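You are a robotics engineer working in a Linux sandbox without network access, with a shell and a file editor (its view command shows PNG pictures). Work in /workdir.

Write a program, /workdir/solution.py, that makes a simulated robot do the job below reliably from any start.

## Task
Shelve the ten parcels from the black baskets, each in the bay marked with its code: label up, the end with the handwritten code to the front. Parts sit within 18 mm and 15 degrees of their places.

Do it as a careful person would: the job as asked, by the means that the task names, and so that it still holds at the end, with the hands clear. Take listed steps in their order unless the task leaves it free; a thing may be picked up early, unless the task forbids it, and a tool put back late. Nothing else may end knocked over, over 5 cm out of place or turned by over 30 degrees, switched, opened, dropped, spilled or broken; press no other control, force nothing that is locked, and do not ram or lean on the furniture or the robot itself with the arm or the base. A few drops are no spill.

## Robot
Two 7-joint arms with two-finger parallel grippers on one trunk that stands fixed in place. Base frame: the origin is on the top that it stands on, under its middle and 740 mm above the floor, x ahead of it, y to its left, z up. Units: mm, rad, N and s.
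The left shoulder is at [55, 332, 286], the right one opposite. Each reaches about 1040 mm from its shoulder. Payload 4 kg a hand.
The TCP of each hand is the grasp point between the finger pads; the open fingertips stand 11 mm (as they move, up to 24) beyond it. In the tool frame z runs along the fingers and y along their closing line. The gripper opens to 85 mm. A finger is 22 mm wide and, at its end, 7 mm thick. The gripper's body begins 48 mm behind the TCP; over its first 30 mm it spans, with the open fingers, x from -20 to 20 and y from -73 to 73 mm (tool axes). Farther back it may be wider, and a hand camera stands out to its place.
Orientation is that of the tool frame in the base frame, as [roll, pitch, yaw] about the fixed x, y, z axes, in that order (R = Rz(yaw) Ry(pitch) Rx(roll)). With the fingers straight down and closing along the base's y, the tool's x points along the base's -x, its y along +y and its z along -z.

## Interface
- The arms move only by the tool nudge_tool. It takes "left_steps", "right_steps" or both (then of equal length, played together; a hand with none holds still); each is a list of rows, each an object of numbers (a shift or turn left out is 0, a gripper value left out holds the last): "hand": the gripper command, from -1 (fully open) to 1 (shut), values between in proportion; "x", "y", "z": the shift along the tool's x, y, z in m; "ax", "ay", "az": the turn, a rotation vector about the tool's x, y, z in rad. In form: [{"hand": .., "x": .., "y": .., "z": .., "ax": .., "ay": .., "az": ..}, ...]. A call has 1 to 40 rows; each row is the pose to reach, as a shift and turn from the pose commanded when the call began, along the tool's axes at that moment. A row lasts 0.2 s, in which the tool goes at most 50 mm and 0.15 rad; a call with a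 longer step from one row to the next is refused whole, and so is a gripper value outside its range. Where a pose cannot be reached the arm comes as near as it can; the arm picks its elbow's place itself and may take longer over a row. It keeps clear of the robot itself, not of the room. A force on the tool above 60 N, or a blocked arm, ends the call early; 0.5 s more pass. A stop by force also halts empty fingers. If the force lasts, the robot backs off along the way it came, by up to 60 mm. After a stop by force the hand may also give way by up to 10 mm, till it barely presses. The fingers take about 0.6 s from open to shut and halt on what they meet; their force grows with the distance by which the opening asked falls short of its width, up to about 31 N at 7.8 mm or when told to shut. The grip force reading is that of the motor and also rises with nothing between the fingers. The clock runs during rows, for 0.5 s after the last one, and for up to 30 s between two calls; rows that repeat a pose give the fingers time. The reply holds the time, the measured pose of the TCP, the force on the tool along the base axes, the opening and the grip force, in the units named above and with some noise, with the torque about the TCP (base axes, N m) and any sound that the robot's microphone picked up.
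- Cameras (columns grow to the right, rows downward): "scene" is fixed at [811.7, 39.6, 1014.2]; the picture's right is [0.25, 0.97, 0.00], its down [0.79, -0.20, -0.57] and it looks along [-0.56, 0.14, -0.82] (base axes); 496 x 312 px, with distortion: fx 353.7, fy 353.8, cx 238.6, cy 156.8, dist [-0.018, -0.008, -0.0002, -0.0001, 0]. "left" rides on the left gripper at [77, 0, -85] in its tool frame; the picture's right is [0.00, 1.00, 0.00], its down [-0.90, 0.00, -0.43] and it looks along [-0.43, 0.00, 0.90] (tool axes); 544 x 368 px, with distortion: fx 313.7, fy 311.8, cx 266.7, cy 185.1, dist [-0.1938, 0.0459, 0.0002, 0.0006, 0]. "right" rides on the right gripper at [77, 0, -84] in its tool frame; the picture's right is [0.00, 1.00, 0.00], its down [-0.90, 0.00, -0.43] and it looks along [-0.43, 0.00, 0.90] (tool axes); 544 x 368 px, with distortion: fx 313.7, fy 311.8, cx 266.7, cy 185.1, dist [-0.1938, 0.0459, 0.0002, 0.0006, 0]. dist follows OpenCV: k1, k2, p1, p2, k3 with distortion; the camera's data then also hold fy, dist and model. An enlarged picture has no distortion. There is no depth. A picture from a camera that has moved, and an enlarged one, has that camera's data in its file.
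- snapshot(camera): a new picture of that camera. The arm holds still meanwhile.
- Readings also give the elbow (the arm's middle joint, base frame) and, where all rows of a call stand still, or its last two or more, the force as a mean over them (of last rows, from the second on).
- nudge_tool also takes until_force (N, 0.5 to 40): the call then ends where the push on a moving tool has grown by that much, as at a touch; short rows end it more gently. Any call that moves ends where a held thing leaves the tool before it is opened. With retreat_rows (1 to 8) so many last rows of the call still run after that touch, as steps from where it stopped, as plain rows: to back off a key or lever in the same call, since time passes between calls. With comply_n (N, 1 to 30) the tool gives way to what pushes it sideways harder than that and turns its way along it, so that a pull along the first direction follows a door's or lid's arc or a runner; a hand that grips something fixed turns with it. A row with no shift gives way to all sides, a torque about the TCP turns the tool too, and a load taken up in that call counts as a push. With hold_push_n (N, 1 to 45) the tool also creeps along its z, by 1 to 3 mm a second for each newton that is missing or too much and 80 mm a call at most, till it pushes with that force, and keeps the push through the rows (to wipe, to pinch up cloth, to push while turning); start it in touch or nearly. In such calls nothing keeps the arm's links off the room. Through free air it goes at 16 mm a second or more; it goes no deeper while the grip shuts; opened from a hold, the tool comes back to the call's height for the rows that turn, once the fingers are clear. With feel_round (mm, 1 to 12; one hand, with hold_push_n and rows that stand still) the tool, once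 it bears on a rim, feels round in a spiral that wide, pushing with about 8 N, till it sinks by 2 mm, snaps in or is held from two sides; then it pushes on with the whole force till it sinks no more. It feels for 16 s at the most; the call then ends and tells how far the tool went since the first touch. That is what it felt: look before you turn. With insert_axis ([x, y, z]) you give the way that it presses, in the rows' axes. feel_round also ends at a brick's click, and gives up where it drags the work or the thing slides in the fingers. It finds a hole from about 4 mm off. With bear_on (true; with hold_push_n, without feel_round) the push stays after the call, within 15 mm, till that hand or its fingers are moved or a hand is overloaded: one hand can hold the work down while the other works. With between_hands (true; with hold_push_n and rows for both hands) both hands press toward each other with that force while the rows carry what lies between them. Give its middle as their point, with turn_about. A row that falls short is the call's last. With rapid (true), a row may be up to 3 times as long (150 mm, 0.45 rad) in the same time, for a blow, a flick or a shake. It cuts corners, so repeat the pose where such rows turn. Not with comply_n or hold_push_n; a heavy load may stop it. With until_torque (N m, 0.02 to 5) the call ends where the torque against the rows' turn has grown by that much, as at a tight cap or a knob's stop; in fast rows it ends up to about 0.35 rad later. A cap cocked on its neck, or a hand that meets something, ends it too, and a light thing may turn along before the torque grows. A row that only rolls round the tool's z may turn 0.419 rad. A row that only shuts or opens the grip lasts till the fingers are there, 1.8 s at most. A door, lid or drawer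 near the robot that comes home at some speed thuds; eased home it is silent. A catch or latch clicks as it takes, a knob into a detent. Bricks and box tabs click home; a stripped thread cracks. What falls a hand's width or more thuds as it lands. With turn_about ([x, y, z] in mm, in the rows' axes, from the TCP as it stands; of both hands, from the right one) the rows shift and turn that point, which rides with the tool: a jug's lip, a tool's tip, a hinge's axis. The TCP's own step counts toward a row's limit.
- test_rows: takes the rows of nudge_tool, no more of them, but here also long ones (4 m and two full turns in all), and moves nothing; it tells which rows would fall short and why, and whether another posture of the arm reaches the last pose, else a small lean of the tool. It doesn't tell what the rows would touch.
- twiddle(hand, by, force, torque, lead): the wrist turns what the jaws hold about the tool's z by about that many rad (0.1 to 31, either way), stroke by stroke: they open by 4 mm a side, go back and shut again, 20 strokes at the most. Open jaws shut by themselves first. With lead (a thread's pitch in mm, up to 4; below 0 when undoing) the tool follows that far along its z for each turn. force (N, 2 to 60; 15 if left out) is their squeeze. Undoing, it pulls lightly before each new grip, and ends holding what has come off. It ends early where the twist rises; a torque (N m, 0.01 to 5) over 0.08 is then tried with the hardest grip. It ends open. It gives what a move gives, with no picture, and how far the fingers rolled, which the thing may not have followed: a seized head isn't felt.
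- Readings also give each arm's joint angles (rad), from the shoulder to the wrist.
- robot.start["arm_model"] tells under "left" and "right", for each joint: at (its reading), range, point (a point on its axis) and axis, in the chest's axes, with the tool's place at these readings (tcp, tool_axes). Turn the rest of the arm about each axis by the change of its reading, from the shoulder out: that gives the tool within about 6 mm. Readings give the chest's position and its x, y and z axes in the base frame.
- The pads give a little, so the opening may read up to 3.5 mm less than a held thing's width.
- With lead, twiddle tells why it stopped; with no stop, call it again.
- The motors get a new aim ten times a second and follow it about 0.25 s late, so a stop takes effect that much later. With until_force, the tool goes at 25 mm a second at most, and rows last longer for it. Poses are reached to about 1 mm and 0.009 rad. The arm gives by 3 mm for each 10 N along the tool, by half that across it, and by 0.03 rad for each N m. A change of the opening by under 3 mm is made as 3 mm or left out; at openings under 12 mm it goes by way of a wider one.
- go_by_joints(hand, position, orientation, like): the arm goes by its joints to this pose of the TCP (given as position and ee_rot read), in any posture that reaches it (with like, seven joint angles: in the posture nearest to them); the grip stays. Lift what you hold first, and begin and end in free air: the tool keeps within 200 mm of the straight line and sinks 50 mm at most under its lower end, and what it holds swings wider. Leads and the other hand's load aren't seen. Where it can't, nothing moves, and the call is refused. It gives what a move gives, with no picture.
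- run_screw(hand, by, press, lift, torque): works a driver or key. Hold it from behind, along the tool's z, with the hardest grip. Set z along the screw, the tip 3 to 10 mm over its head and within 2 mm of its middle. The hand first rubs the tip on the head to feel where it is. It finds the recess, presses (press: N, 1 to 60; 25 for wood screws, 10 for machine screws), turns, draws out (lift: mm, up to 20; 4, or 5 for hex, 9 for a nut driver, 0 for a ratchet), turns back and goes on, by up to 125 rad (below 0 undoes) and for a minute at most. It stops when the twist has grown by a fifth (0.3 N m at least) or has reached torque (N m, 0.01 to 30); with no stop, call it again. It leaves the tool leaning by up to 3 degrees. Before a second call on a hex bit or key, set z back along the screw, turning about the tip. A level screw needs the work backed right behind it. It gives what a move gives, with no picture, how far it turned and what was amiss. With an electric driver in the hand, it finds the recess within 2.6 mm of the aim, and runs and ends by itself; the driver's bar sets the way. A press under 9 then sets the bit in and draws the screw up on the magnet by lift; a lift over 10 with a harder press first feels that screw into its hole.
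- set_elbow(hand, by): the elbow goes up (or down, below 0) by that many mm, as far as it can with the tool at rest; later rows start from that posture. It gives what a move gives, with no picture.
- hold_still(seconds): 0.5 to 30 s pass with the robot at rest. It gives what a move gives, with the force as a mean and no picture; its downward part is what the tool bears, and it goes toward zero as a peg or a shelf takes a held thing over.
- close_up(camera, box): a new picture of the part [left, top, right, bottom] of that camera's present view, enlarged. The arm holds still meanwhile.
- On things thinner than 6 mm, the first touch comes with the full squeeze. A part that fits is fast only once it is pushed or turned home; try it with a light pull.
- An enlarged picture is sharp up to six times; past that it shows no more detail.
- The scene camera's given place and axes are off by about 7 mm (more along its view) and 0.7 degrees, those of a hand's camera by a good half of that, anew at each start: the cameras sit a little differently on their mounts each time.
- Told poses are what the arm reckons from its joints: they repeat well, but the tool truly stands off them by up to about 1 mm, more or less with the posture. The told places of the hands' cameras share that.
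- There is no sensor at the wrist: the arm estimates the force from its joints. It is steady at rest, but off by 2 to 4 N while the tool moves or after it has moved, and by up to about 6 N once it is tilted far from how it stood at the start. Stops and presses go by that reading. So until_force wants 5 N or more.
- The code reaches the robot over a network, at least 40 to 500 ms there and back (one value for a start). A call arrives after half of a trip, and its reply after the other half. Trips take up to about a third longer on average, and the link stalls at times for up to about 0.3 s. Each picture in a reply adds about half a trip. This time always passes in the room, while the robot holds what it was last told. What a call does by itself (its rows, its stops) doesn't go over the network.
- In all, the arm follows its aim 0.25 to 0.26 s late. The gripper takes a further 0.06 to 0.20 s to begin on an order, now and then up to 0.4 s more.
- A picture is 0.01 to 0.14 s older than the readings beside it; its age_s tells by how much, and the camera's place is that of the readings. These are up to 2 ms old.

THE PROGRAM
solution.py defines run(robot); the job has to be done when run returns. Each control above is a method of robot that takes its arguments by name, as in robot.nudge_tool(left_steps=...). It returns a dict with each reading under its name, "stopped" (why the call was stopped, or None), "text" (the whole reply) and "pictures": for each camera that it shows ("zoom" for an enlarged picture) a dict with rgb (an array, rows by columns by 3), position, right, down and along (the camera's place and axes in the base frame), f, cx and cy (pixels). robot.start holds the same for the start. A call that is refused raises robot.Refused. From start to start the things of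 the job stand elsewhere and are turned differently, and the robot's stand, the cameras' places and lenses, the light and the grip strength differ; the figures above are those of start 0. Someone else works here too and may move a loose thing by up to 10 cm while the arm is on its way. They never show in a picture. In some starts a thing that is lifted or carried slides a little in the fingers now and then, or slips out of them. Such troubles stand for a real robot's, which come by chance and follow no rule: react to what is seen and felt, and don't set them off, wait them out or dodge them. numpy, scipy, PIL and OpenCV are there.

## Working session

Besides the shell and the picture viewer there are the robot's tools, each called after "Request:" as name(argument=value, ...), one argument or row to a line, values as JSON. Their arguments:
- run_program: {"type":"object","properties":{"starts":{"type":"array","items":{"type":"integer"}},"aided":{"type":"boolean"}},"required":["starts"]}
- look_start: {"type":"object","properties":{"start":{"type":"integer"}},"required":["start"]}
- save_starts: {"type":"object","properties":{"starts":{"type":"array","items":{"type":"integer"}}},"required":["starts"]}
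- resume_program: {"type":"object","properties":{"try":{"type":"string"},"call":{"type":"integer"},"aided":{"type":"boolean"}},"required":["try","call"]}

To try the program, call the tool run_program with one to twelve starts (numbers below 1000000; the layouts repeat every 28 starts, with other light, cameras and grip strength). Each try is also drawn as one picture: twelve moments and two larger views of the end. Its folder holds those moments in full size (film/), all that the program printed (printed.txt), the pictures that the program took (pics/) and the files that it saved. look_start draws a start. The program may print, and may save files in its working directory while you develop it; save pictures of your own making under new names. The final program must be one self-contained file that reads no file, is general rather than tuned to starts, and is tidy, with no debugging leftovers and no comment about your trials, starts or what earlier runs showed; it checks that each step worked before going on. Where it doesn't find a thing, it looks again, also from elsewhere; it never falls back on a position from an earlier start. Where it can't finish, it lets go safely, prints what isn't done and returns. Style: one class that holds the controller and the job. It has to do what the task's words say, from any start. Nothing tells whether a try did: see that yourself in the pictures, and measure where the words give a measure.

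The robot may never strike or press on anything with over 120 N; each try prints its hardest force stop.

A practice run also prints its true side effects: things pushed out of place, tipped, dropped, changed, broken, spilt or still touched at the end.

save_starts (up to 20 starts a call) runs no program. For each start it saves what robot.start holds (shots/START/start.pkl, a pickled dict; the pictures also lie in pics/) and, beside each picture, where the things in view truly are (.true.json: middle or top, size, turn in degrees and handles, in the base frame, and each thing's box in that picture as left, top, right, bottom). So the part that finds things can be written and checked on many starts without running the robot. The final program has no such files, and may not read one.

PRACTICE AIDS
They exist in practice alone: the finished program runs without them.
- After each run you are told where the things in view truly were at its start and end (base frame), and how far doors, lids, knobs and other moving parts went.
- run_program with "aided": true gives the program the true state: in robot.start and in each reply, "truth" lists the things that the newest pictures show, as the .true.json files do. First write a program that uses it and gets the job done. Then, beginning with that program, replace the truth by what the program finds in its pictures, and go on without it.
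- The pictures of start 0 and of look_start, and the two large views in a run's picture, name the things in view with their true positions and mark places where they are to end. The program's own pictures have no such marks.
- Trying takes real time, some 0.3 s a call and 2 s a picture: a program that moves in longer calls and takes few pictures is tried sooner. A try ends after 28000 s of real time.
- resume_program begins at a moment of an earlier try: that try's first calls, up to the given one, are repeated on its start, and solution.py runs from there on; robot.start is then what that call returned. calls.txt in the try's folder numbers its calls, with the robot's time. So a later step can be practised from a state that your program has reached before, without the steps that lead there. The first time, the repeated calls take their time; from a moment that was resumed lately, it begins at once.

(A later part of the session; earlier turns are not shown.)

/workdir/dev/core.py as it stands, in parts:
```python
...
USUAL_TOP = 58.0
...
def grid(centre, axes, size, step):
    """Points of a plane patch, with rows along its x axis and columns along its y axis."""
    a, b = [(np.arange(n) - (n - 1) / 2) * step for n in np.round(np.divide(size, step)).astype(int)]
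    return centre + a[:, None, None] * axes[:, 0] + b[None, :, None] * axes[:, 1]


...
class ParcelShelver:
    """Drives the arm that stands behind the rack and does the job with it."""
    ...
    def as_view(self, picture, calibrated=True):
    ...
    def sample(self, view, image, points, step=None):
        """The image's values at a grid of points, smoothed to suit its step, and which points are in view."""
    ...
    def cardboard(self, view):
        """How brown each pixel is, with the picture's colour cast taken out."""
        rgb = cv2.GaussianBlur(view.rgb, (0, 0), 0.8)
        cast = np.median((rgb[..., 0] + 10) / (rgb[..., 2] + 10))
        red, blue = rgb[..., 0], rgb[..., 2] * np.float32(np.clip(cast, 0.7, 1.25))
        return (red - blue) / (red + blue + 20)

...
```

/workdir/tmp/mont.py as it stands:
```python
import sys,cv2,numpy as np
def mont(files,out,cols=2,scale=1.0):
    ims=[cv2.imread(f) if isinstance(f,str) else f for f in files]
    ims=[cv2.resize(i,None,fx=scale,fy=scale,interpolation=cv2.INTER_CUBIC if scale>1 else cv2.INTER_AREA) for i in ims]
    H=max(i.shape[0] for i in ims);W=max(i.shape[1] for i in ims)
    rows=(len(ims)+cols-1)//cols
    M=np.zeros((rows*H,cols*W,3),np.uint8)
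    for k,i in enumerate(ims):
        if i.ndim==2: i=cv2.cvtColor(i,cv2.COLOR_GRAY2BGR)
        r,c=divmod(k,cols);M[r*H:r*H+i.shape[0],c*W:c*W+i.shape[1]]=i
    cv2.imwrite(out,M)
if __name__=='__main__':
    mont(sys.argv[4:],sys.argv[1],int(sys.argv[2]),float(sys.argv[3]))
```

```bash
cd /workdir && sed -n 290,600p dev/core.py
```

```text
        return SimpleNamespace(
            rgb=rgb, paper=rgb.min(axis=2), red=rgb[..., 0].copy(), calibrated=calibrated,
            place=np.array(picture["position"], float),
            axes=np.array([picture["right"], picture["down"], picture["along"]], float).T,
            focus=np.array([picture["f"], picture.get("fy", picture["f"])]),
            middle=np.array([picture["cx"], picture["cy"]]), dist=picture.get("dist", np.zeros(5)))

    def snapshot(self):
        return self.as_view(self.robot.snapshot(camera=self.hand)["pictures"][self.hand])

    def close_up(self, view, point, half_width):
        """An enlarged picture of what lies round a point of the present view."""
        height, width = view.paper.shape
        half = half_width * view.focus[0] / np.linalg.norm(point - view.place) * np.array([1, height / width])
        half = np.minimum(half, [width / 2, height / 2])
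        middle = np.clip(self.project(view, point[None])[0], half, [width, height] - half)
        box = [int(v) for v in (*(middle - half), *(middle + half))]
        return self.as_view(self.robot.close_up(camera=self.hand, box=box)["pictures"]["zoom"])

    def camera(self, view):
        mount = self.mount if view.calibrated else np.zeros(6)
        return view.place + view.axes @ mount[:3], view.axes @ turn(mount[3:])

    def direction(self, view, points):
        """Where points lie in the camera's ideal picture plane."""
        place, axes = self.camera(view)
        local = (points - place) @ axes
        return local[..., :2] / np.maximum(local[..., 2:], 1e-3)

    def project(self, view, points):
        x, y = np.moveaxis(self.direction(view, points), -1, 0)
        k1, k2, p1, p2, k3 = view.dist
        r = np.minimum(x * x + y * y, 2.5)
        gain = 1 + r * (k1 + r * (k2 + r * k3))
        bent = np.stack([x * gain + 2 * p1 * x * y + p2 * (r + 2 * x * x),
                         y * gain + 2 * p2 * x * y + p1 * (r + 2 * y * y)], axis=-1)
        return np.where(r[..., None] < 2.5, bent * view.focus + view.middle, -1e4)

    def sample(self, view, image, points, step=None):
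        """The image's values at a grid of points, smoothed to suit its step, and which points are in view."""
        if step:
            distance = np.linalg.norm(points.mean(axis=(0, 1)) - view.place)
            image = cv2.GaussianBlur(image, (0, 0), max(0.3, 0.4 * step * view.focus[0] / distance))
        u, v = np.moveaxis(self.project(view, points).astype(np.float32), -1, 0)
        inside = (u >= 0) & (u <= image.shape[1] - 1) & (v >= 0) & (v <= image.shape[0] - 1)
        return cv2.remap(image, u, v, cv2.INTER_LINEAR, borderMode=cv2.BORDER_REPLICATE), inside

    def cardboard(self, view):
        """How brown each pixel is, with the picture's colour cast taken out."""
        rgb = cv2.GaussianBlur(view.rgb, (0, 0), 0.8)
        cast = np.median((rgb[..., 0] + 10) / (rgb[..., 2] + 10))
        red, blue = rgb[..., 0], rgb[..., 2] * np.float32(np.clip(cast, 0.7, 1.25))
        return (red - blue) / (red + blue + 20)

    def search(self, view, image, patterns, step, centre, span, yaws, least):
        """Where patterns match on the level plane through centre: (score, point, yaw, pattern's number)."""
        plan, inside = self.sample(view, image, grid(centre, np.eye(3), (2 * span, 2 * span), step), step)
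        plan[~inside] = np.median(plan)
        middle, hits = (len(plan) - 1) / 2, []
        for yaw in yaws:
            warp = cv2.getRotationMatrix2D((middle, middle), -np.degrees(yaw), 1)
            turned = cv2.warpAffine(plan, warp, plan.shape, borderMode=cv2.BORDER_REFLECT)
            for number, pattern in enumerate(patterns):
                score = cv2.matchTemplate(turned, pattern, cv2.TM_CCOEFF_NORMED)
                for peak in np.argwhere((score > least) & (score == cv2.dilate(score, np.ones((15, 15))))):
                    offset = (peak + (np.array(pattern.shape) - 1) / 2 - middle) * step
                    hits.append((score[tuple(peak)], centre + heading(yaw) @ [*offset, 0], yaw, number))
        kept = []
        for hit in sorted(hits, key=lambda hit: -hit[0]):
            if all(np.linalg.norm(hit[1] - other[1]) > 30 for other in kept):
                kept.append(hit)
        return kept

    def align(self, view, image, pattern, step, centre, axes, free, blurs=(2.5, 1.2)):
        """Fit a flat pattern to the picture; free picks from its shifts, its turns and its scale."""
        place, _ = self.camera(view)
        local, scale = grid(np.zeros(3), np.eye(3), np.multiply(pattern.shape, step), step), 1.0
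        image = cv2.GaussianBlur(image, (0, 0), max(0.3, 0.4 * step * view.focus[0] / np.linalg.norm(centre - place)))

        def detail(values, inside, blur):
            weight = inside.astype(np.float32)
            fine, coarse = [cv2.GaussianBlur(values * weight, (0, 0), sigma / step)
                            / np.maximum(cv2.GaussianBlur(weight, (0, 0), sigma / step), 1e-3)
                            for sigma in (blur, 3 * blur + 4)]
            return (fine - coarse) / ((fine - coarse)[inside].std() + 1e-6)

        for blur in blurs:
            for _ in range(15):
                patch, inside = self.sample(view, image, centre + scale * local @ axes.T)
                core = ndimage.binary_erosion(inside)
                eye = (place - centre) @ axes
                if core.mean() < 0.35 or eye[2] < 10:
                    return SimpleNamespace(centre=centre, axes=axes, scale=scale, score=0.0, seen=0.0)
                seen, wanted = detail(patch, inside, blur), detail(pattern, inside, blur)
                du, dv = [slope[core] for slope in np.gradient((seen + wanted) / 2, step * scale)]
                points = scale * local[core]
                rays = points - eye
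                slope = np.stack([du, dv, -(du * rays[:, 0] + dv * rays[:, 1]) / rays[:, 2]], axis=1)
                jacobian = np.c_[slope, np.cross(points, slope) / 30, (slope * points).sum(axis=1) / 30][:, free]
                miss = (wanted - seen)[core]
                weighted = jacobian.T / (1 + (miss / 0.7) ** 2)
                normal = weighted @ jacobian
                change = np.zeros(7)
                damping = (1e-4 * np.trace(normal) / len(free) + 1e-9) * np.eye(len(free))
                change[free] = np.linalg.solve(normal + damping, weighted @ miss)
                change *= min(1, 2 * blur / max(abs(change).max(), 1e-9))
                centre, axes = centre + axes @ change[:3], axes @ turn(change[3:6] / 30)
                scale *= np.exp(change[6] / 30)
                if abs(change).max() < 0.03:
                    break
        score = float(np.mean(seen[core] * wanted[core]) / (seen[core].std() * wanted[core].std() + 1e-6))
        return SimpleNamespace(centre=centre, axes=axes, scale=scale, score=score, seen=float(inside.mean()))

    # ------------------------------------------------------------------ labels, tags and codes

    def label_pattern(self, width, step):
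        points = grid(np.zeros(3), np.eye(3), (1.55 * width, 1.1 * width), step / 2)
        along, across = points[..., 0] / (1.414 * width) + 0.5, points[..., 1] / width + 0.5
        pattern = np.full(along.shape, 0.35, np.float32)
        for top, foot, left, right, shade in LABEL_LAYOUT:
            pattern[(along > top) & (along < foot) & (across > left) & (across < right)] = shade
        return cv2.resize(pattern, None, fx=0.5, fy=0.5, interpolation=cv2.INTER_AREA)

    def find_labels(self, view, centre, span):
        """The upward labels round a point, as they show on the level plane through it."""
        widths, labels = (39, 44, 50), []
        patterns = [self.label_pattern(width, 1.6) for width in widths]
        hits = self.search(view, view.paper, patterns, 1.6, centre, span, np.radians(range(0, 360, 10)), 0.45)
        for _, point, yaw, number in hits[:16]:
            pattern = self.label_pattern(widths[number], TEXTURE_STEP)
            label = max((self.align(view, view.paper, pattern, TEXTURE_STEP, point, heading(yaw + flip), FLAT + [6])
                         for flip in (0, np.pi)), key=lambda fit: fit.score)
            if label.score > 0.72 and label.seen > 0.9:
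                label.width = widths[number] * label.scale
                labels.append(label)
        return labels

    def tag_pattern(self, step, count=1):
        points = grid(np.zeros(3), np.eye(3), (28, 48 + BAY_PITCH * (count - 1)), step / 2)
        up, across = abs(points[..., 0]), abs((points[..., 1] + BAY_PITCH / 2) % BAY_PITCH - BAY_PITCH / 2)
        pattern = np.where((up < 12) & (across < 20), 1.0, 0.78).astype(np.float32)
        pattern[(up < 6.5) & (across > 4.5) & (across < 13)] = 0.62
        pattern[(up < 1) & (across < 13)] = 0.45
        return cv2.resize(pattern, None, fx=0.5, fy=0.5, interpolation=cv2.INTER_AREA)

    def find_tag_rows(self, view):
        """The rack's pose at which both rows of tags match best: (score, front middle, yaw)."""
        step, best = 1.5, (-1.0, None, None)
        row = self.tag_pattern(step, BAYS_PER_TIER)
        for yaw in np.radians(np.arange(-15, 16, 1.5)):
            axes = heading(yaw)
            for ahead in np.arange(70, 260, 3.0):
                front, score = view.place * [1, 1, 0] - [ahead, 0, 0], 0
                for back, height, _ in TIERS:
                    strip = grid(front + axes @ [-back, 0, height], axes @ TAG_AXES, (len(row) * step, 660), step)
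                    score = score + cv2.matchTemplate(self.sample(view, view.red, strip)[0], row, cv2.TM_CCOEFF_NORMED)[0]
                peak = int(np.argmax(score))
                if score[peak] / len(TIERS) > best[0]:
                    best = (score[peak] / len(TIERS), front + axes[:, 1] * (peak - (len(score) - 1) / 2) * step, yaw)
        return best

    def read_digits(self, view, centre, axes, size):
        """The ink of the two digits of a code, each brought to one size."""
        patch = cv2.GaussianBlur(self.sample(view, view.red, grid(centre, axes, size, size[0] / 60))[0], (0, 0), 1)
        white, black = np.percentile(patch, [70, 4])
        ink = np.clip((white - patch) / (white - black + 1e-6), 0, 1).astype(np.float32)
        _, blobs, stats, _ = cv2.connectedComponentsWithStats((ink > 0.5).astype(np.uint8))
        height, width = ink.shape
        strokes = np.isin(blobs, [i for i, (x, y, w, h, area) in enumerate(stats) if i and area > 40
                                  and y < 0.65 * height and y + h > 0.35 * height
                                  and x < 0.92 * width and x + w > 0.08 * width])
        if not strokes.any():
            return []
        ink *= cv2.dilate(strokes.astype(np.uint8), np.ones((5, 5)))
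        first, last = np.flatnonzero(strokes.any(axis=0))[[0, -1]]
        wide, digits = int(0.36 * (last - first)) + 1, []
        for columns in (slice(first, first + wide), slice(last + 1 - wide, last + 1)):
            top, foot = np.flatnonzero(strokes[:, columns].any(axis=1))[[0, -1]]
            digit = cv2.resize(ink[top:foot + 1, columns], (24, 32), interpolation=cv2.INTER_AREA)
            digits.append(cv2.GaussianBlur(np.pad(digit, 4), (0, 0), 1.3))
        return digits

    def likeness(self, code, other):
        """How alike two handwritten codes are, allowing for slant and breadth; 1 is the same."""
        warps = [np.array([[wide, slant, 20 - 16 * wide - 20 * slant], [0, 1, 2]])
                 for wide in (0.85, 1, 1.18) for slant in (-0.15, 0, 0.15)]
        return sum(max(cv2.matchTemplate(cv2.warpAffine(a, warp, (40, 44)), b, cv2.TM_CCOEFF_NORMED).max()
                       for warp in warps) for a, b in zip(code, other)) / 2

    # ------------------------------------------------------------------ survey

    def cardboard_heaps(self, pictures):
        """The two places on the table with the most cardboard about them."""
        step = 6.0
        table = grid(np.array([260.0, 0, USUAL_TOP]), np.eye(3), (540, 2000), step)
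        brown = np.zeros(table.shape[:2], np.float32)
        for picture in pictures:
            view = self.as_view(picture, calibrated=False)
            values, inside = self.sample(view, self.cardboard(view), table)
            brown[inside & (values > 0.18)] = 1
        density, heaps = cv2.GaussianBlur(brown, (0, 0), 70 / step), []
        for _ in range(2):
            peak = table[np.unravel_index(np.argmax(density), density.shape)]
            near = (abs(table[..., 1] - peak[1]) < 200) & (brown > 0)
            heaps.append(np.percentile(table[near], [8, 92], axis=0).mean(axis=0) if near.any() else peak)
            density[abs(table[..., 1] - peak[1]) < 420] = -1
        return sorted(heaps, key=lambda heap: -abs(heap[1]))

    def outward(self, point):
        """The camera's yaw that suits the arm best over a point beside the rack."""
        return np.pi / 2 * np.sign(point[1] - self.arm_foot()[1])

    def overview(self, point):
        """A picture from high over a point."""
        yaw = self.outward(point) if abs(point[1] - self.arm_foot()[1]) > 150 else 0.0
        self.aim([point[0], point[1] - 20 * np.sin(yaw), 430], yaw, -0.25)
        return self.snapshot()

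    def find_basket(self, view, near):
        """The pose of the basket round a point, from its dark rim against the table."""
        step = 3.0
        points = grid(np.zeros(3), np.eye(3), np.add(BASKET_SIZE, 30), step)
        out = (abs(points[..., :2]) - np.divide(BASKET_SIZE, 2)).max(axis=-1)
        pattern = np.clip(out / step + 0.5, 0, 1).astype(np.float32)
        grey = view.rgb.mean(axis=2)
        table = np.minimum(grey / np.percentile(grey, 60), 1).astype(np.float32)
        table[cv2.dilate((self.cardboard(view) > 0.1).astype(np.uint8), np.ones((3, 3))) > 0] = 0.3
        table = cv2.morphologyEx(table, cv2.MORPH_OPEN, np.ones((7, 7)))
        centre = np.array([near[0], near[1], BASKET_RIM])
        hits = self.search(view, table, [pattern], step, centre, 290, np.radians(np.arange(-45, 46, 1.5)), 0.3)
        if not hits:
            return None
        fit = self.align(view, table, pattern, step, hits[0][1], heading(hits[0][2]), FLAT, (3.0,))
        return SimpleNamespace(centre=fit.centre, yaw=yaw_of(fit.axes), score=hits[0][0])

    def survey_basket(self, near, views):
        """Look at each parcel round a point from straight above. Gives the picture of them all."""
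        for _ in range(3):
            whole = self.overview(near)
            labels = self.find_labels(whole, np.array([near[0], near[1], USUAL_TOP]), 260)
            if not labels:
                return None
            before, near = near, np.mean([label.centre for label in labels], axis=0)
            if np.linalg.norm((near - before)[:2]) < 45:
                break
        views.append(whole)
        middle = min(labels, key=lambda label: np.linalg.norm(label.centre - near))
        labels.sort(key=lambda label: (label is middle, label.centre[0]))
        for label in labels:
            if any(np.linalg.norm((label.centre - p.centre)[:2]) < 30 for p in self.parcels):
                continue
            yaw = 0.0 if label is middle else self.outward(label.centre)
            self.aim([*label.centre[:2], 290], yaw, -0.2)
            views.append(self.snapshot())
            close = self.close_up(views[-1], label.centre, 105)
            for seen in self.find_labels(close, label.centre, 70):
                if np.linalg.norm(seen.centre - label.centre) < 25:
                    self.parcels.append(SimpleNamespace(
                        centre=seen.centre, axes=seen.axes, label_width=seen.width, portrait=close,
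                        size=np.array([115.0, 56.0, 70.0]), held=False, shelved=False, tries=0))
        return whole, near

    def survey_rack(self, y):
        """Find the tags from the front. Gives the pictures of them."""
        for offset in (0, 120, -120, 240, -240):
            self.aim([580, y + offset, 380], 0.0, 0.4)
            views = [self.snapshot()]
            score, front, yaw = self.find_tag_rows(views[0])
            if score > 0.3:
                break
        else:
            raise Trouble("the rack's tags were not found")
        self.rack, axes, close = SimpleNamespace(front=front, yaw=yaw), heading(yaw), []
        for side in (100, -100):
            self.aim(front + axes @ [180, side, 250], yaw, 0.7)
            views.append(self.snapshot())
            close += [self.close_up(views[-1], front + axes @ [-back, side, height], 150) for back, height, _ in TIERS]
        self.bays = []
        for (back, height, shelf), column in itertools.product(TIERS, range(BAYS_PER_TIER)):
            offset = np.array([-back, BAY_PITCH * (column - (BAYS_PER_TIER - 1) / 2), height])
            for view in close + views:
                tag = self.align(view, view.red, self.tag_pattern(0.5), 0.5, front + axes @ offset,
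                                 axes @ TAG_AXES, [0, 1], (2.5, 1.5))
                if tag.seen > 0.99 and tag.score > 0.5:
                    self.bays.append(SimpleNamespace(
                        centre=tag.centre, axes=tag.axes, offset=offset, shelf=shelf, portrait=view,
                        code=self.read_digits(view, tag.centre, tag.axes, (19, 35))))
                    break
            else:
                raise Trouble("a bay's tag could not be read")
        return close + views

    def track(self, thing, size, views, free, blurs):
        """The directions in which the pictures show a label or a tag, beginning with its portrait."""
        patch = grid(thing.centre, thing.axes, size, TEXTURE_STEP)
        texture = self.sample(thing.portrait, thing.portrait.paper, patch, TEXTURE_STEP)[0]
        sightings = [(thing.portrait, self.direction(thing.portrait, thing.centre))]
        for view in views:
            eye = (view.place - thing.centre) @ thing.axes
            if np.linalg.norm(view.place - thing.portrait.place) > 5 and eye[2] > 0.35 * np.linalg.norm(eye):
                fit = self.align(view, view.paper, texture, TEXTURE_STEP, thing.centre, thing.axes, free, blurs)
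                if fit.score > 0.82 and fit.seen > 0.95:
                    sightings.append((view, self.direction(view, fit.centre)))
        return sightings

    def calibrate(self, basket_views, rack_views, blurs):
        """Adjust the camera's mounting and the places of labels and tags together to all pictures."""
        things = self.parcels + self.bays
        tracks = [self.track(p, np.multiply((1.5, 1.05), p.label_width), basket_views, FLAT + [6], blurs)
                  for p in self.parcels] + [self.track(bay, (24, 40), rack_views, [0, 1], (1.5,)) for bay in self.bays]
        owner = [number for number, track in enumerate(tracks) for _ in track]
```

Request:
run_program(
  starts=[0,9],
)

```text
start 0: the program ran to its end; ended at 63 s after 47 calls; force stops 0; side effects: none; picture: runs/010_start0/film.png
truly, at the start (base frame, mm): coded parcel middle [404.0, -163.0, 35.0], turned -101.0 degrees; coded parcel middle [407.0, -81.0, 28.0], turned -93.0 degrees; coded parcel middle [290.0, -130.0, 39.0], turned -177.0 degrees; coded parcel middle [193.0, -165.0, 32.0], turned 101.0 degrees; coded parcel middle [176.0, -82.0, 27.0], turned 88.0 degrees; coded parcel middle [362.0, 601.0, 37.0], turned -79.0 degrees; coded parcel middle [349.0, 693.0, 33.0], turned 95.0 degrees; coded parcel middle [240.0, 627.0, 30.0], turned 12.0 degrees; coded parcel middle [134.0, 566.0, 36.0], turned 102.0 degrees; coded parcel middle [119.0, 657.0, 26.0], turned -85.0 degrees; sorting basket middle [240.0, 629.0, 17.0], turned 99.0 degrees; sorting basket middle [290.0, -128.0, 17.0], turned 90.0 degrees
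truly, at the end (base frame, mm): coded parcel middle [404.0, -163.0, 35.0], turned -101.0 degrees; coded parcel middle [407.0, -81.0, 28.0], turned -93.0 degrees; coded parcel middle [290.0, -130.0, 39.0], turned -177.0 degrees; coded parcel middle [193.0, -165.0, 32.0], turned 101.0 degrees; coded parcel middle [176.0, -82.0, 27.0], turned 88.0 degrees; coded parcel middle [362.0, 601.0, 37.0], turned -79.0 degrees; coded parcel middle [349.0, 693.0, 33.0], turned 95.0 degrees; coded parcel middle [240.0, 627.0, 30.0], turned 12.0 degrees; coded parcel middle [134.0, 566.0, 36.0], turned 102.0 degrees; coded parcel middle [119.0, 657.0, 26.0], turned -85.0 degrees; sorting basket middle [290.0, -128.0, 17.0], turned 90.0 degrees; label feeder middle [194.0, -925.0, 38.0], turned 90.0 degrees
CRASH COEFF_NORMED).max()
                                     ~~~~~~~~~~~~~~^^^^^^^^^^^^^^^^^^^
cv2.error: OpenCV(4.12.0) /io/opencv/modules/imgproc/src/imgwarp.cpp:2729: error: (-215:Assertion failed) (M0.type() == CV_32F || M0.type() == CV_64F) && M0.rows == 2 && M0.cols == 3 in function 'warpAffine'


shelved 0 tries 0

start 9: the program ran to its end; ended at 54 s after 45 calls; force stops 0; side effects: none; picture: runs/010_start9/film.png
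truly, at the start (base frame, mm): coded parcel middle [315.0, -768.0, 35.0], turned 100.0 degrees; coded parcel middle [305.0, -675.0, 28.0], turned -85.0 degrees; coded parcel middle [196.0, -741.0, 39.0], turned -169.0 degrees; coded parcel middle [90.0, -801.0, 32.0], turned -78.0 degrees; coded parcel middle [76.0, -709.0, 27.0], turned 96.0 degrees; coded parcel middle [365.0, -21.0, 37.0], turned 67.0 degrees; coded parcel middle [387.0, 80.0, 33.0], turned 98.0 degrees; coded parcel middle [266.0, -11.0, 30.0], turned -172.0 degrees; coded parcel middle [172.0, -66.0, 36.0], turned 108.0 degrees; coded parcel middle [158.0, 34.0, 26.0], turned -82.0 degrees; sorting basket middle [195.0, -739.0, 17.0], turned 98.0 degrees; sorting basket middle [281.0, 11.0, 17.0], turned 102.0 degrees
truly, at the end (base frame, mm): coded parcel middle [315.0, -768.0, 35.0], turned 100.0 degrees; coded parcel middle [305.0, -675.0, 28.0], turned -85.0 degrees; coded parcel middle [196.0, -741.0, 39.0], turned -169.0 degrees; coded parcel middle [90.0, -801.0, 32.0], turned -78.0 degrees; coded parcel middle [76.0, -709.0, 27.0], turned 96.0 degrees; coded parcel middle [365.0, -21.0, 37.0], turned 67.0 degrees; coded parcel middle [387.0, 80.0, 33.0], turned 98.0 degrees; coded parcel middle [266.0, -11.0, 30.0], turned -172.0 degrees; coded parcel middle [172.0, -66.0, 36.0], turned 108.0 degrees; coded parcel middle [158.0, 34.0, 26.0], turned -82.0 degrees; sorting basket middle [281.0, 11.0, 17.0], turned 102.0 degrees
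CRASH COEFF_NORMED).max()
                                     ~~~~~~~~~~~~~~^^^^^^^^^^^^^^^^^^^
cv2.error: OpenCV(4.12.0) /io/opencv/modules/imgproc/src/imgwarp.cpp:2729: error: (-215:Assertion failed) (M0.type() == CV_32F || M0.type() == CV_64F) && M0.rows == 2 && M0.cols == 3 in function 'warpAffine'


shelved 0 tries 0
```

```bash
cd /workdir && python3 tmp/mont.py tmp/m.png 2 1.5 shots/13/pics/000_scene.png shots/24/pics/000_scene.png shots/13/pics/000_right.png shots/24/pics/000_left.png
```

```text
(no output)
```

View /workdir/tmp/m.png

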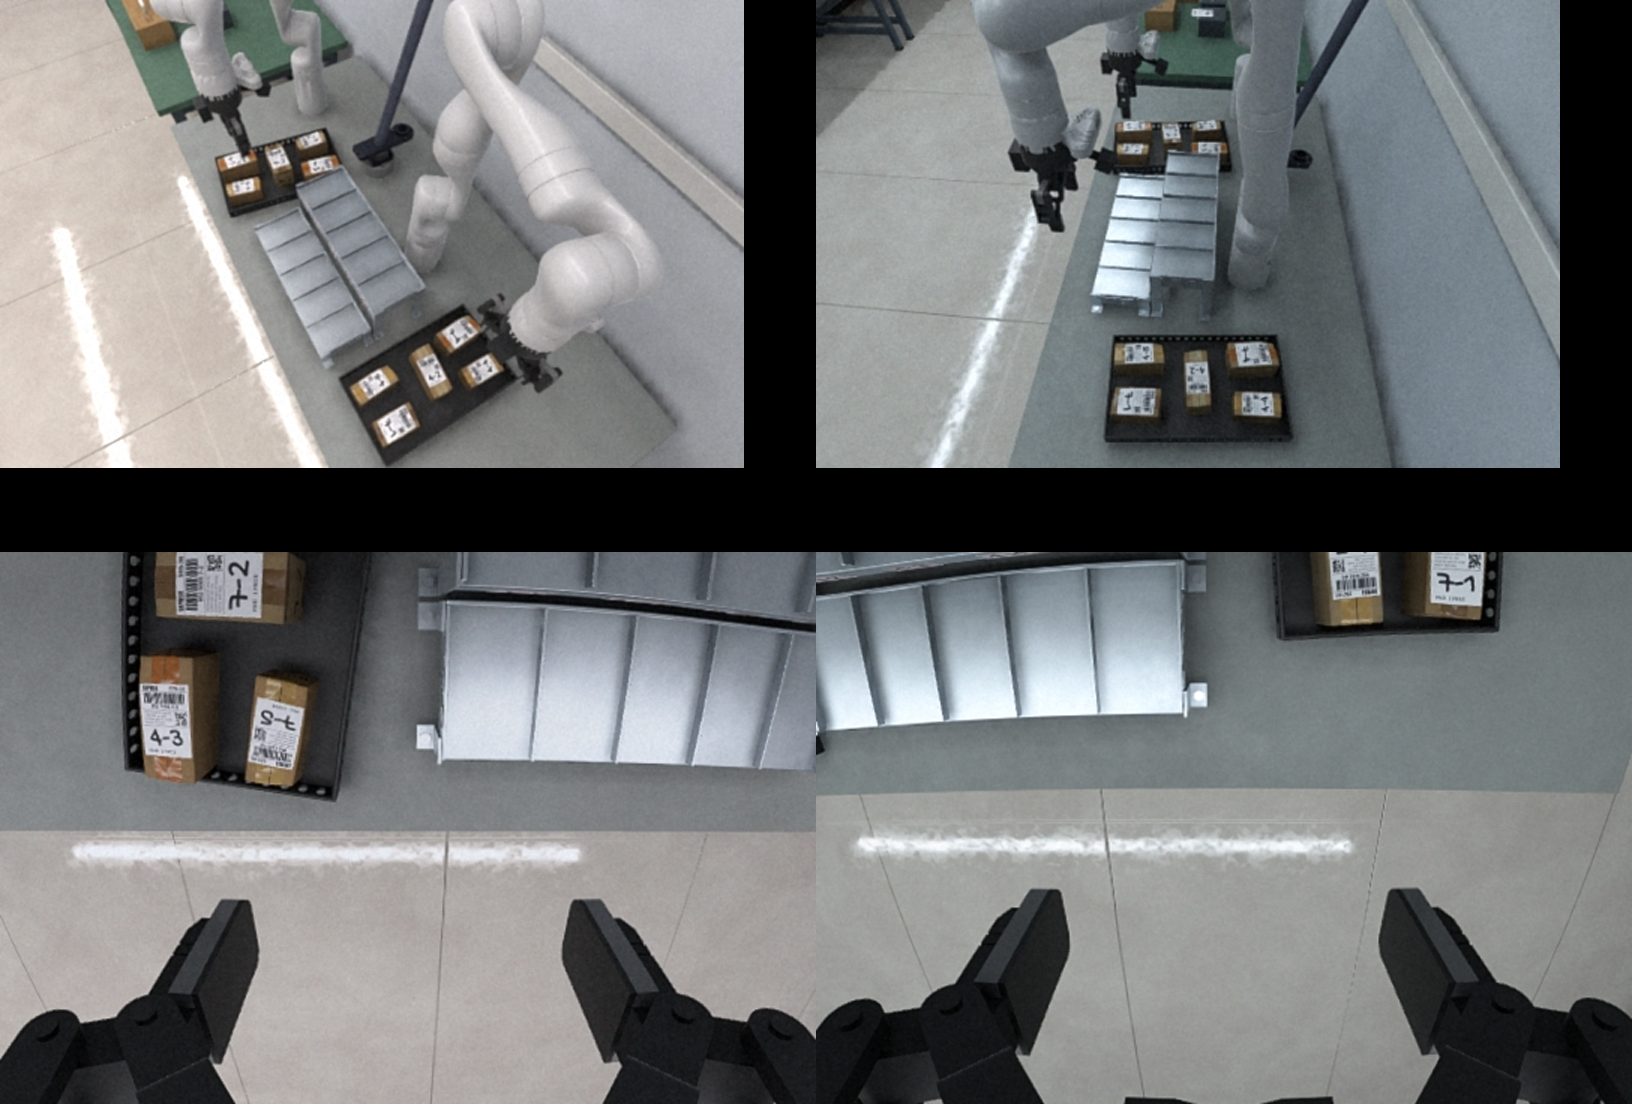

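```bash
cd /workdir && cat runs/010_start0/trace.txt | cut -c1-220
```

```text
cardboard_heaps -> ([245.0, 594.0, 58.0] [353.0, -138.0, 58.0])
  #1 t6 nudge n24 [200.0, -650.7, 389.2] q [-0.2, 0.1, 1.1, 1.5, -0.1, 1.6, 2.6] gap 85.2 0.1 F [0.1, -0.1, 0.3] 
  #2 t10 nudge n17 [245.0, 520.5, 328.2] q [-0.6, -0.2, -0.0, 2.0, 0.2, 1.2, -1.1] gap 85.2 0.0 F [-1.8, -2.3, 1.3] 
  #3 snapshot
  #4 t14 nudge n7 [119.0, 591.8, 191.9] q [-0.8, -0.1, 0.5, 2.4, 0.2, 0.6, -0.4] gap 85.2 0.0 F [0.2, -1.1, -0.6] 
  #5 snapshot
  #6 close_up
  #7 t16 nudge n4 [127.7, 501.6, 191.4] q [-0.7, -0.3, 0.2, 2.5, 0.3, 0.8, -0.8] gap 85.2 0.0 F [-0.9, -0.6, -0.9] 
  #8 snapshot
  #9 close_up
  #10 t19 nudge n9 [345.5, 634.1, 192.0] q [-0.6, 0.3, 0.1, 1.9, 0.2, 0.8, -0.9] gap 85.2 0.0 F [0.3, -1.0, 0.3] 
  #11 snapshot
  #12 close_up
  #13 t22 nudge n4 [363.5, 539.9, 191.4] q [-0.4, 0.2, 0.1, 2.0, 0.2, 0.8, -1.2] gap 85.2 0.1 F [-1.3, 0.5, 0.0] 
  #14 snapshot
  #15 close_up
  #16 t26 nudge n15 [177.8, 624.0, 192.2] q [-1.7, 0.2, -0.4, 2.1, -0.2, 0.8, 1.5] gap 85.2 0.0 F [0.3, -0.2, -2.7] 
  #17 snapshot
  #18 close_up
  #19 t30 nudge n17 [476.4, 227.0, 329.8] q [-0.2, 0.7, -0.8, 1.0, 0.3, 1.9, -0.5] gap 85.2 0.0 F [-0.5, -0.2, 0.2] 
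  #20 snapshot
find_tag_rows view -> (0.56 [417.3, 253.7, 0.0] 0.00)
  #21 t37 nudge n6 [484.8, 354.5, 234.5] q [-0.3, 1.0, -0.7, 1.0, 0.4, 2.0, -0.3] gap 85.2 0.0 F [-1.3, -0.6, -0.7] 
  #22 snapshot
  #23 close_up
  #24 close_up
  #25 t40 nudge n7 [482.9, 153.4, 233.8] q [0.1, 1.0, -0.7, 0.8, 0.2, 2.0, -0.6] gap 85.2 0.0 F [-1.6, -0.7, -0.6] 
  #26 snapshot
  #27 close_up
  #28 close_up
  #29 t46 nudge n23 [354.0, -63.8, 329.7] q [0.1, 0.6, -1.3, 1.4, 0.5, 1.3, 0.2] gap 85.2 0.1 F [0.9, -0.5, 0.6] 
  #30 snapshot
  #31 t48 nudge n3 [297.5, -48.7, 328.1] q [0.0, 0.5, -1.3, 1.6, 0.4, 1.2, 0.2] gap 85.2 0.0 F [-0.4, -1.6, -0.9] 
  #32 snapshot
  #33 t52 nudge n7 [181.2, -21.2, 192.3] q [0.3, 0.4, -1.2, 2.1, 0.5, 0.8, -0.2] gap 85.2 0.1 F [-1.1, -1.1, -0.7] 
  #34 snapshot
  #35 close_up
  #36 t54 nudge n4 [196.9, -104.8, 191.2] q [0.5, 0.6, -1.1, 1.8, 0.6, 0.9, -0.2] gap 85.2 0.2 F [-0.4, -0.5, -1.5] 
  #37 snapshot
  #38 close_up
  #39 t57 nudge n8 [408.7, -18.8, 191.7] q [0.0, 0.7, -1.1, 1.7, 0.6, 1.0, 0.3] gap 85.2 0.2 F [-1.2, 0.1, -0.6] 
  #40 snapshot
  #41 close_up
  #42 t59 nudge n4 [411.3, -102.7, 191.3] q [0.3, 0.8, -1.0, 1.4, 0.7, 1.1, 0.2] gap 85.2 0.1 F [-1.3, -1.4, -0.5] 
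  #43 snapshot
  #44 close_up
  #45 t63 nudge n15 [234.8, -127.5, 191.2] q [1.0, 0.6, -0.5, 1.6, 0.5, 1.1, -1.7] gap 85.2 0.1 F [-0.4, -0.6, 0.8] 
  #46 snapshot
  #47 close_up
find_basket view -> {centre=[241.0, 627.1, 34.0] yaw=0.15 score=0.54}
find_basket view -> {centre=[289.7, -128.3, 34.0] yaw=-0.01 score=0.61}
Traceback (most recent call last):
  File "solution.py", line 922, in run
    try: job.run()
         ~~~~~~~^^
  File "solution.py", line 859, in run
    self.survey()
    ~~~~~~~~~~~^^
  File "solution.py", line 670, in survey
    self.match_codes()
    ~~~~~~~~~~~~~~~~^^
  File "solution.py", line 911, in g
    r=f(*a,**k)
  File "solution.py", line 650, in match_codes
    scores = np.array([[self.likeness(p.code, bay.code) for bay in self.bays] for p in self.parcels])
                        ~~~~~~~~~~~~~^^^^^^^^^^^^^^^^^^
  File "solution.py", line 476, in likeness
    return sum(max(cv2.matchTemplate(cv2.warpAffine(a, warp, (40, 44)), b, cv2.TM_CCOEFF_NORMED).max()
           ~~~^^^^^^^^^^^^^^^^^^^^^^^^^^^^^^^^^^^^^^^^^^^^^^^^^^^^^^^^^^^^^^^^^^^^^^^^^^^^^^^^^^^^^^^^
  File "solution.py", line 476, in <genexpr>
    return sum(max(cv2.matchTemplate(cv2.warpAffine(a, warp, (40, 44)), b, cv2.TM_CCOEFF_NORMED).max()
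               ~~~^^^^^^^^^^^^^^^^^^^^^^^^^^^^^^^^^^^^^^^^^^^^^^^^^^^^^^^^^^^^^^^^^^^^^^^^^^^^^^^^^^^^
  File "solution.py", line 476, in <genexpr>
    return sum(max(cv2.matchTemplate(cv2.warpAffine(a, warp, (40, 44)), b, cv2.TM_CCOEFF_NORMED).max()
                                     ~~~~~~~~~~~~~~^^^^^^^^^^^^^^^^^^^
cv2.error: OpenCV(4.12.0) /io/opencv/modules/imgproc/src/imgwarp.cpp:2729: error: (-215:Assertion failed) (M0.type() == CV_32F || M0.type() == CV_64F) && M0.rows == 2 && M0.cols == 3 in function 'warpAffine'
```

```bash
cd /workdir && python3 - <<'E'
import re
s=open('dev/core.py').read()
s=s.replace("warps = [np.array([[wide, slant, 20 - 16 * wide - 20 * slant], [0, 1, 2]])","warps = [np.float32([[wide, slant, 20 - 16 * wide - 20 * slant], [0, 1, 2]])")
open('dev/core.py','w').write(s)
E
cat dev/core.py dev/dbg.py > solution.py
cat > tmp/h.py <<'E'
import sys,pickle,json;sys.path.insert(0,'dev')
from core import *
out=[]
for i in range(28):
    st=pickle.load(open(f'shots/{i}/start.pkl','rb'));T=json.load(open(f'shots/{i}/pics/000_scene.true.json'))['things']
    P=np.array([t['centre'] for t in T if 'parcel' in t['name']]);B=sorted([P[:5].mean(0),P[5:].mean(0)],key=lambda b:-abs(b[1]))
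    j=ParcelShelver(SimpleNamespace(start=st))
    step=6.0
    table = grid(np.array([260.0, 0, USUAL_TOP]), np.eye(3), (540, 2000), step)
    m=np.zeros((3,)+table.shape[:2],np.float32)
    for p in st['pictures'].values():
        v=j.as_view(p,False)
        b,ins=j.sample(v,j.cardboard(v),table)
        g=v.rgb.max(2);g=j.sample(v,g/np.median(g),table)[0]
        w=j.sample(v,v.paper/np.median(v.paper),table)[0]
        m[0][ins&(b>.18)]=1;m[1][ins&(w>1.2)]=1;m[2][ins&(g<.4)]=1
    k=np.ones((9,9),np.uint8)
    both=m[0]*cv2.dilate(m[1],k)*cv2.dilate(m[2],k)
    res=[]
    for mm in (m[0],both):
        d=cv2.GaussianBlur(mm,(0,0),70/step);r=[]
        for _ in range(3):
            pk=table[np.unravel_index(np.argmax(d),d.shape)];r.append((int(pk[1]),round(float(d.max()),2)));d[abs(table[...,1]-pk[1])<420]=-1
        res.append(r)
    print(i,[int(b[1]) for b in B],res)
E
python3 tmp/h.py
```

```text
0 [628, -124] [[(594, 0.41), (-144, 0.29), (-996, 0.0)], [(600, 0.37), (-138, 0.27), (-996, 0.0)]]
1 [631, -139] [[(600, 0.39), (-150, 0.33), (-996, 0.0)], [(600, 0.37), (-150, 0.32), (-996, 0.0)]]
2 [-721, 28] [[(-720, 0.28), (-18, 0.2), (402, 0.0)], [(-720, 0.27), (0, 0.14), (420, 0.0)]]
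3 [-625, 120] [[(-606, 0.44), (96, 0.19), (516, 0.0)], [(-612, 0.42), (96, 0.18), (516, 0.0)]]
4 [636, -108] [[(618, 0.42), (-108, 0.36), (-996, 0.0)], [(624, 0.37), (-108, 0.33), (-996, 0.0)]]
5 [-710, 34] [[(-714, 0.44), (0, 0.33), (420, 0.0)], [(-714, 0.4), (24, 0.23), (444, 0.0)]]
6 [630, -119] [[(564, 0.35), (-126, 0.34), (-996, 0.0)], [(-126, 0.33), (558, 0.26), (-996, 0.0)]]
7 [-646, 40] [[(-642, 0.38), (24, 0.29), (444, 0.0)], [(-636, 0.36), (30, 0.22), (450, 0.0)]]
8 [608, -91] [[(582, 0.4), (-96, 0.35), (-996, 0.0)], [(588, 0.34), (-96, 0.33), (-996, 0.0)]]
9 [-738, 3] [[(-738, 0.4), (-36, 0.28), (384, 0.0)], [(-738, 0.38), (-18, 0.23), (402, 0.0)]]
10 [-687, 4] [[(-678, 0.52), (-6, 0.39), (414, 0.0)], [(-690, 0.47), (-6, 0.34), (414, 0.0)]]
11 [609, -126] [[(-132, 0.33), (612, 0.2), (-996, 0.0)], [(-144, 0.27), (618, 0.19), (-996, 0.0)]]
12 [641, -87] [[(-78, 0.48), (630, 0.38), (-996, 0.0)], [(630, 0.37), (-90, 0.31), (-996, 0.0)]]
13 [605, -115] [[(-996, 0.54), (-108, 0.31), (600, 0.17)], [(-114, 0.26), (600, 0.16), (-828, 0.01)]]
14 [-741, 46] [[(-720, 0.56), (36, 0.34), (456, 0.0)], [(-744, 0.47), (48, 0.29), (468, 0.0)]]
15 [-696, 5] [[(-690, 0.38), (-24, 0.36), (396, 0.0)], [(-696, 0.36), (-18, 0.28), (402, 0.0)]]
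16 [621, -93] [[(-96, 0.39), (582, 0.37), (-996, 0.0)], [(-96, 0.35), (588, 0.28), (-996, 0.0)]]
17 [-719, 21] [[(-24, 0.26), (-756, 0.18), (396, 0.0)], [(-18, 0.2), (-756, 0.18), (402, 0.0)]]
18 [-639, 144] [[(96, 0.27), (-642, 0.25), (516, 0.0)], [(-642, 0.25), (108, 0.22), (528, 0.0)]]
19 [-665, 61] [[(-666, 0.3), (12, 0.16), (432, 0.0)], [(-660, 0.29), (30, 0.12), (450, 0.0)]]
20 [-598, 110] [[(54, 0.5), (-606, 0.44), (474, 0.0)], [(-606, 0.43), (72, 0.4), (492, 0.0)]]
21 [-728, 36] [[(-726, 0.48), (6, 0.27), (426, 0.0)], [(-732, 0.44), (18, 0.21), (438, 0.0)]]
22 [-695, 36] [[(-690, 0.47), (12, 0.29), (432, 0.0)], [(-690, 0.46), (12, 0.23), (432, 0.0)]]
23 [-725, -9] [[(-732, 0.22), (-78, 0.22), (342, 0.0)], [(-732, 0.22), (-54, 0.13), (366, 0.0)]]
24 [622, -121] [[(-996, 0.58), (-108, 0.3), (618, 0.14)], [(-108, 0.29), (618, 0.14), (-996, 0.0)]]
25 [-690, 47] [[(-672, 0.46), (42, 0.22), (462, 0.0)], [(-672, 0.43), (48, 0.18), (468, 0.0)]]
26 [642, -93] [[(618, 0.41), (-90, 0.32), (-996, 0.0)], [(624, 0.36), (-90, 0.26), (-996, 0.0)]]
27 [-724, 11] [[(-708, 0.44), (12, 0.33), (432, 0.0)], [(-714, 0.4), (18, 0.27), (438, 0.0)]]
```

Request:
run_program(
  starts=[0,9],
)

```text
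start 0: the program ran to its end; ended at 429 s after 287 calls; force stops 0; side effects: none; picture: runs/011_start0/film.png
truly, at the start (base frame, mm): coded parcel middle [404.0, -163.0, 35.0], turned -101.0 degrees; coded parcel middle [407.0, -81.0, 28.0], turned -93.0 degrees; coded parcel middle [290.0, -130.0, 39.0], turned -177.0 degrees; coded parcel middle [193.0, -165.0, 32.0], turned 101.0 degrees; coded parcel middle [176.0, -82.0, 27.0], turned 88.0 degrees; coded parcel middle [362.0, 601.0, 37.0], turned -79.0 degrees; coded parcel middle [349.0, 693.0, 33.0], turned 95.0 degrees; coded parcel middle [240.0, 627.0, 30.0], turned 12.0 degrees; coded parcel middle [134.0, 566.0, 36.0], turned 102.0 degrees; coded parcel middle [119.0, 657.0, 26.0], turned -85.0 degrees; sorting basket middle [240.0, 629.0, 17.0], turned 99.0 degrees; sorting basket middle [290.0, -128.0, 17.0], turned 90.0 degrees
truly, at the end (base frame, mm): coded parcel middle [403.0, -163.0, 35.0], turned -99.0 degrees; coded parcel middle [407.0, -81.0, 28.0], turned -93.0 degrees; coded parcel middle [359.0, 172.0, 75.0], turned 90.0 degrees; coded parcel middle [223.0, 94.0, 163.0], turned 90.0 degrees; coded parcel middle [357.0, 250.0, 63.0], turned 92.0 degrees; coded parcel middle [220.0, 406.0, 168.0], turned 90.0 degrees; coded parcel middle [361.0, 94.0, 69.0], turned 88.0 degrees; coded parcel middle [219.0, 172.0, 161.0], turned 91.0 degrees; coded parcel middle [134.0, 566.0, 36.0], turned 102.0 degrees; coded parcel middle [219.0, 328.0, 157.0], turned 88.0 degrees; sorting basket middle [240.0, 629.0, 17.0], turned 99.0 degrees; label feeder middle [194.0, -925.0, 38.0], turned 90.0 degrees
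shelved 7 tries 20

start 9: the program ran to its end; ended at 140 s after 84 calls; force stops 0; side effects: coded is still touched; picture: runs/011_start9/film.png
truly, at the start (base frame, mm): coded parcel middle [315.0, -768.0, 35.0], turned 100.0 degrees; coded parcel middle [305.0, -675.0, 28.0], turned -85.0 degrees; coded parcel middle [196.0, -741.0, 39.0], turned -169.0 degrees; coded parcel middle [90.0, -801.0, 32.0], turned -78.0 degrees; coded parcel middle [76.0, -709.0, 27.0], turned 96.0 degrees; coded parcel middle [365.0, -21.0, 37.0], turned 67.0 degrees; coded parcel middle [387.0, 80.0, 33.0], turned 98.0 degrees; coded parcel middle [266.0, -11.0, 30.0], turned -172.0 degrees; coded parcel middle [172.0, -66.0, 36.0], turned 108.0 degrees; coded parcel middle [158.0, 34.0, 26.0], turned -82.0 degrees; sorting basket middle [195.0, -739.0, 17.0], turned 98.0 degrees; sorting basket middle [281.0, 11.0, 17.0], turned 102.0 degrees
truly, at the end (base frame, mm): coded parcel middle [315.0, -768.0, 35.0], turned 100.0 degrees; coded parcel middle [201.0, -649.0, 364.0], turned -1.0 degrees; coded parcel middle [196.0, -741.0, 39.0], turned -169.0 degrees; coded parcel middle [220.0, -506.0, 163.0], turned 89.0 degrees; coded parcel middle [76.0, -709.0, 27.0], turned 96.0 degrees; coded parcel middle [365.0, -21.0, 37.0], turned 67.0 degrees; coded parcel middle [387.0, 80.0, 33.0], turned 98.0 degrees; coded parcel middle [266.0, -11.0, 30.0], turned -172.0 degrees; coded parcel middle [172.0, -66.0, 36.0], turned 108.0 degrees; coded parcel middle [158.0, 34.0, 26.0], turned -82.0 degrees; sorting basket middle [195.0, -739.0, 17.0], turned 98.0 degrees
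Stopped: a parcel was lost on the way
shelved 1 tries 3
```

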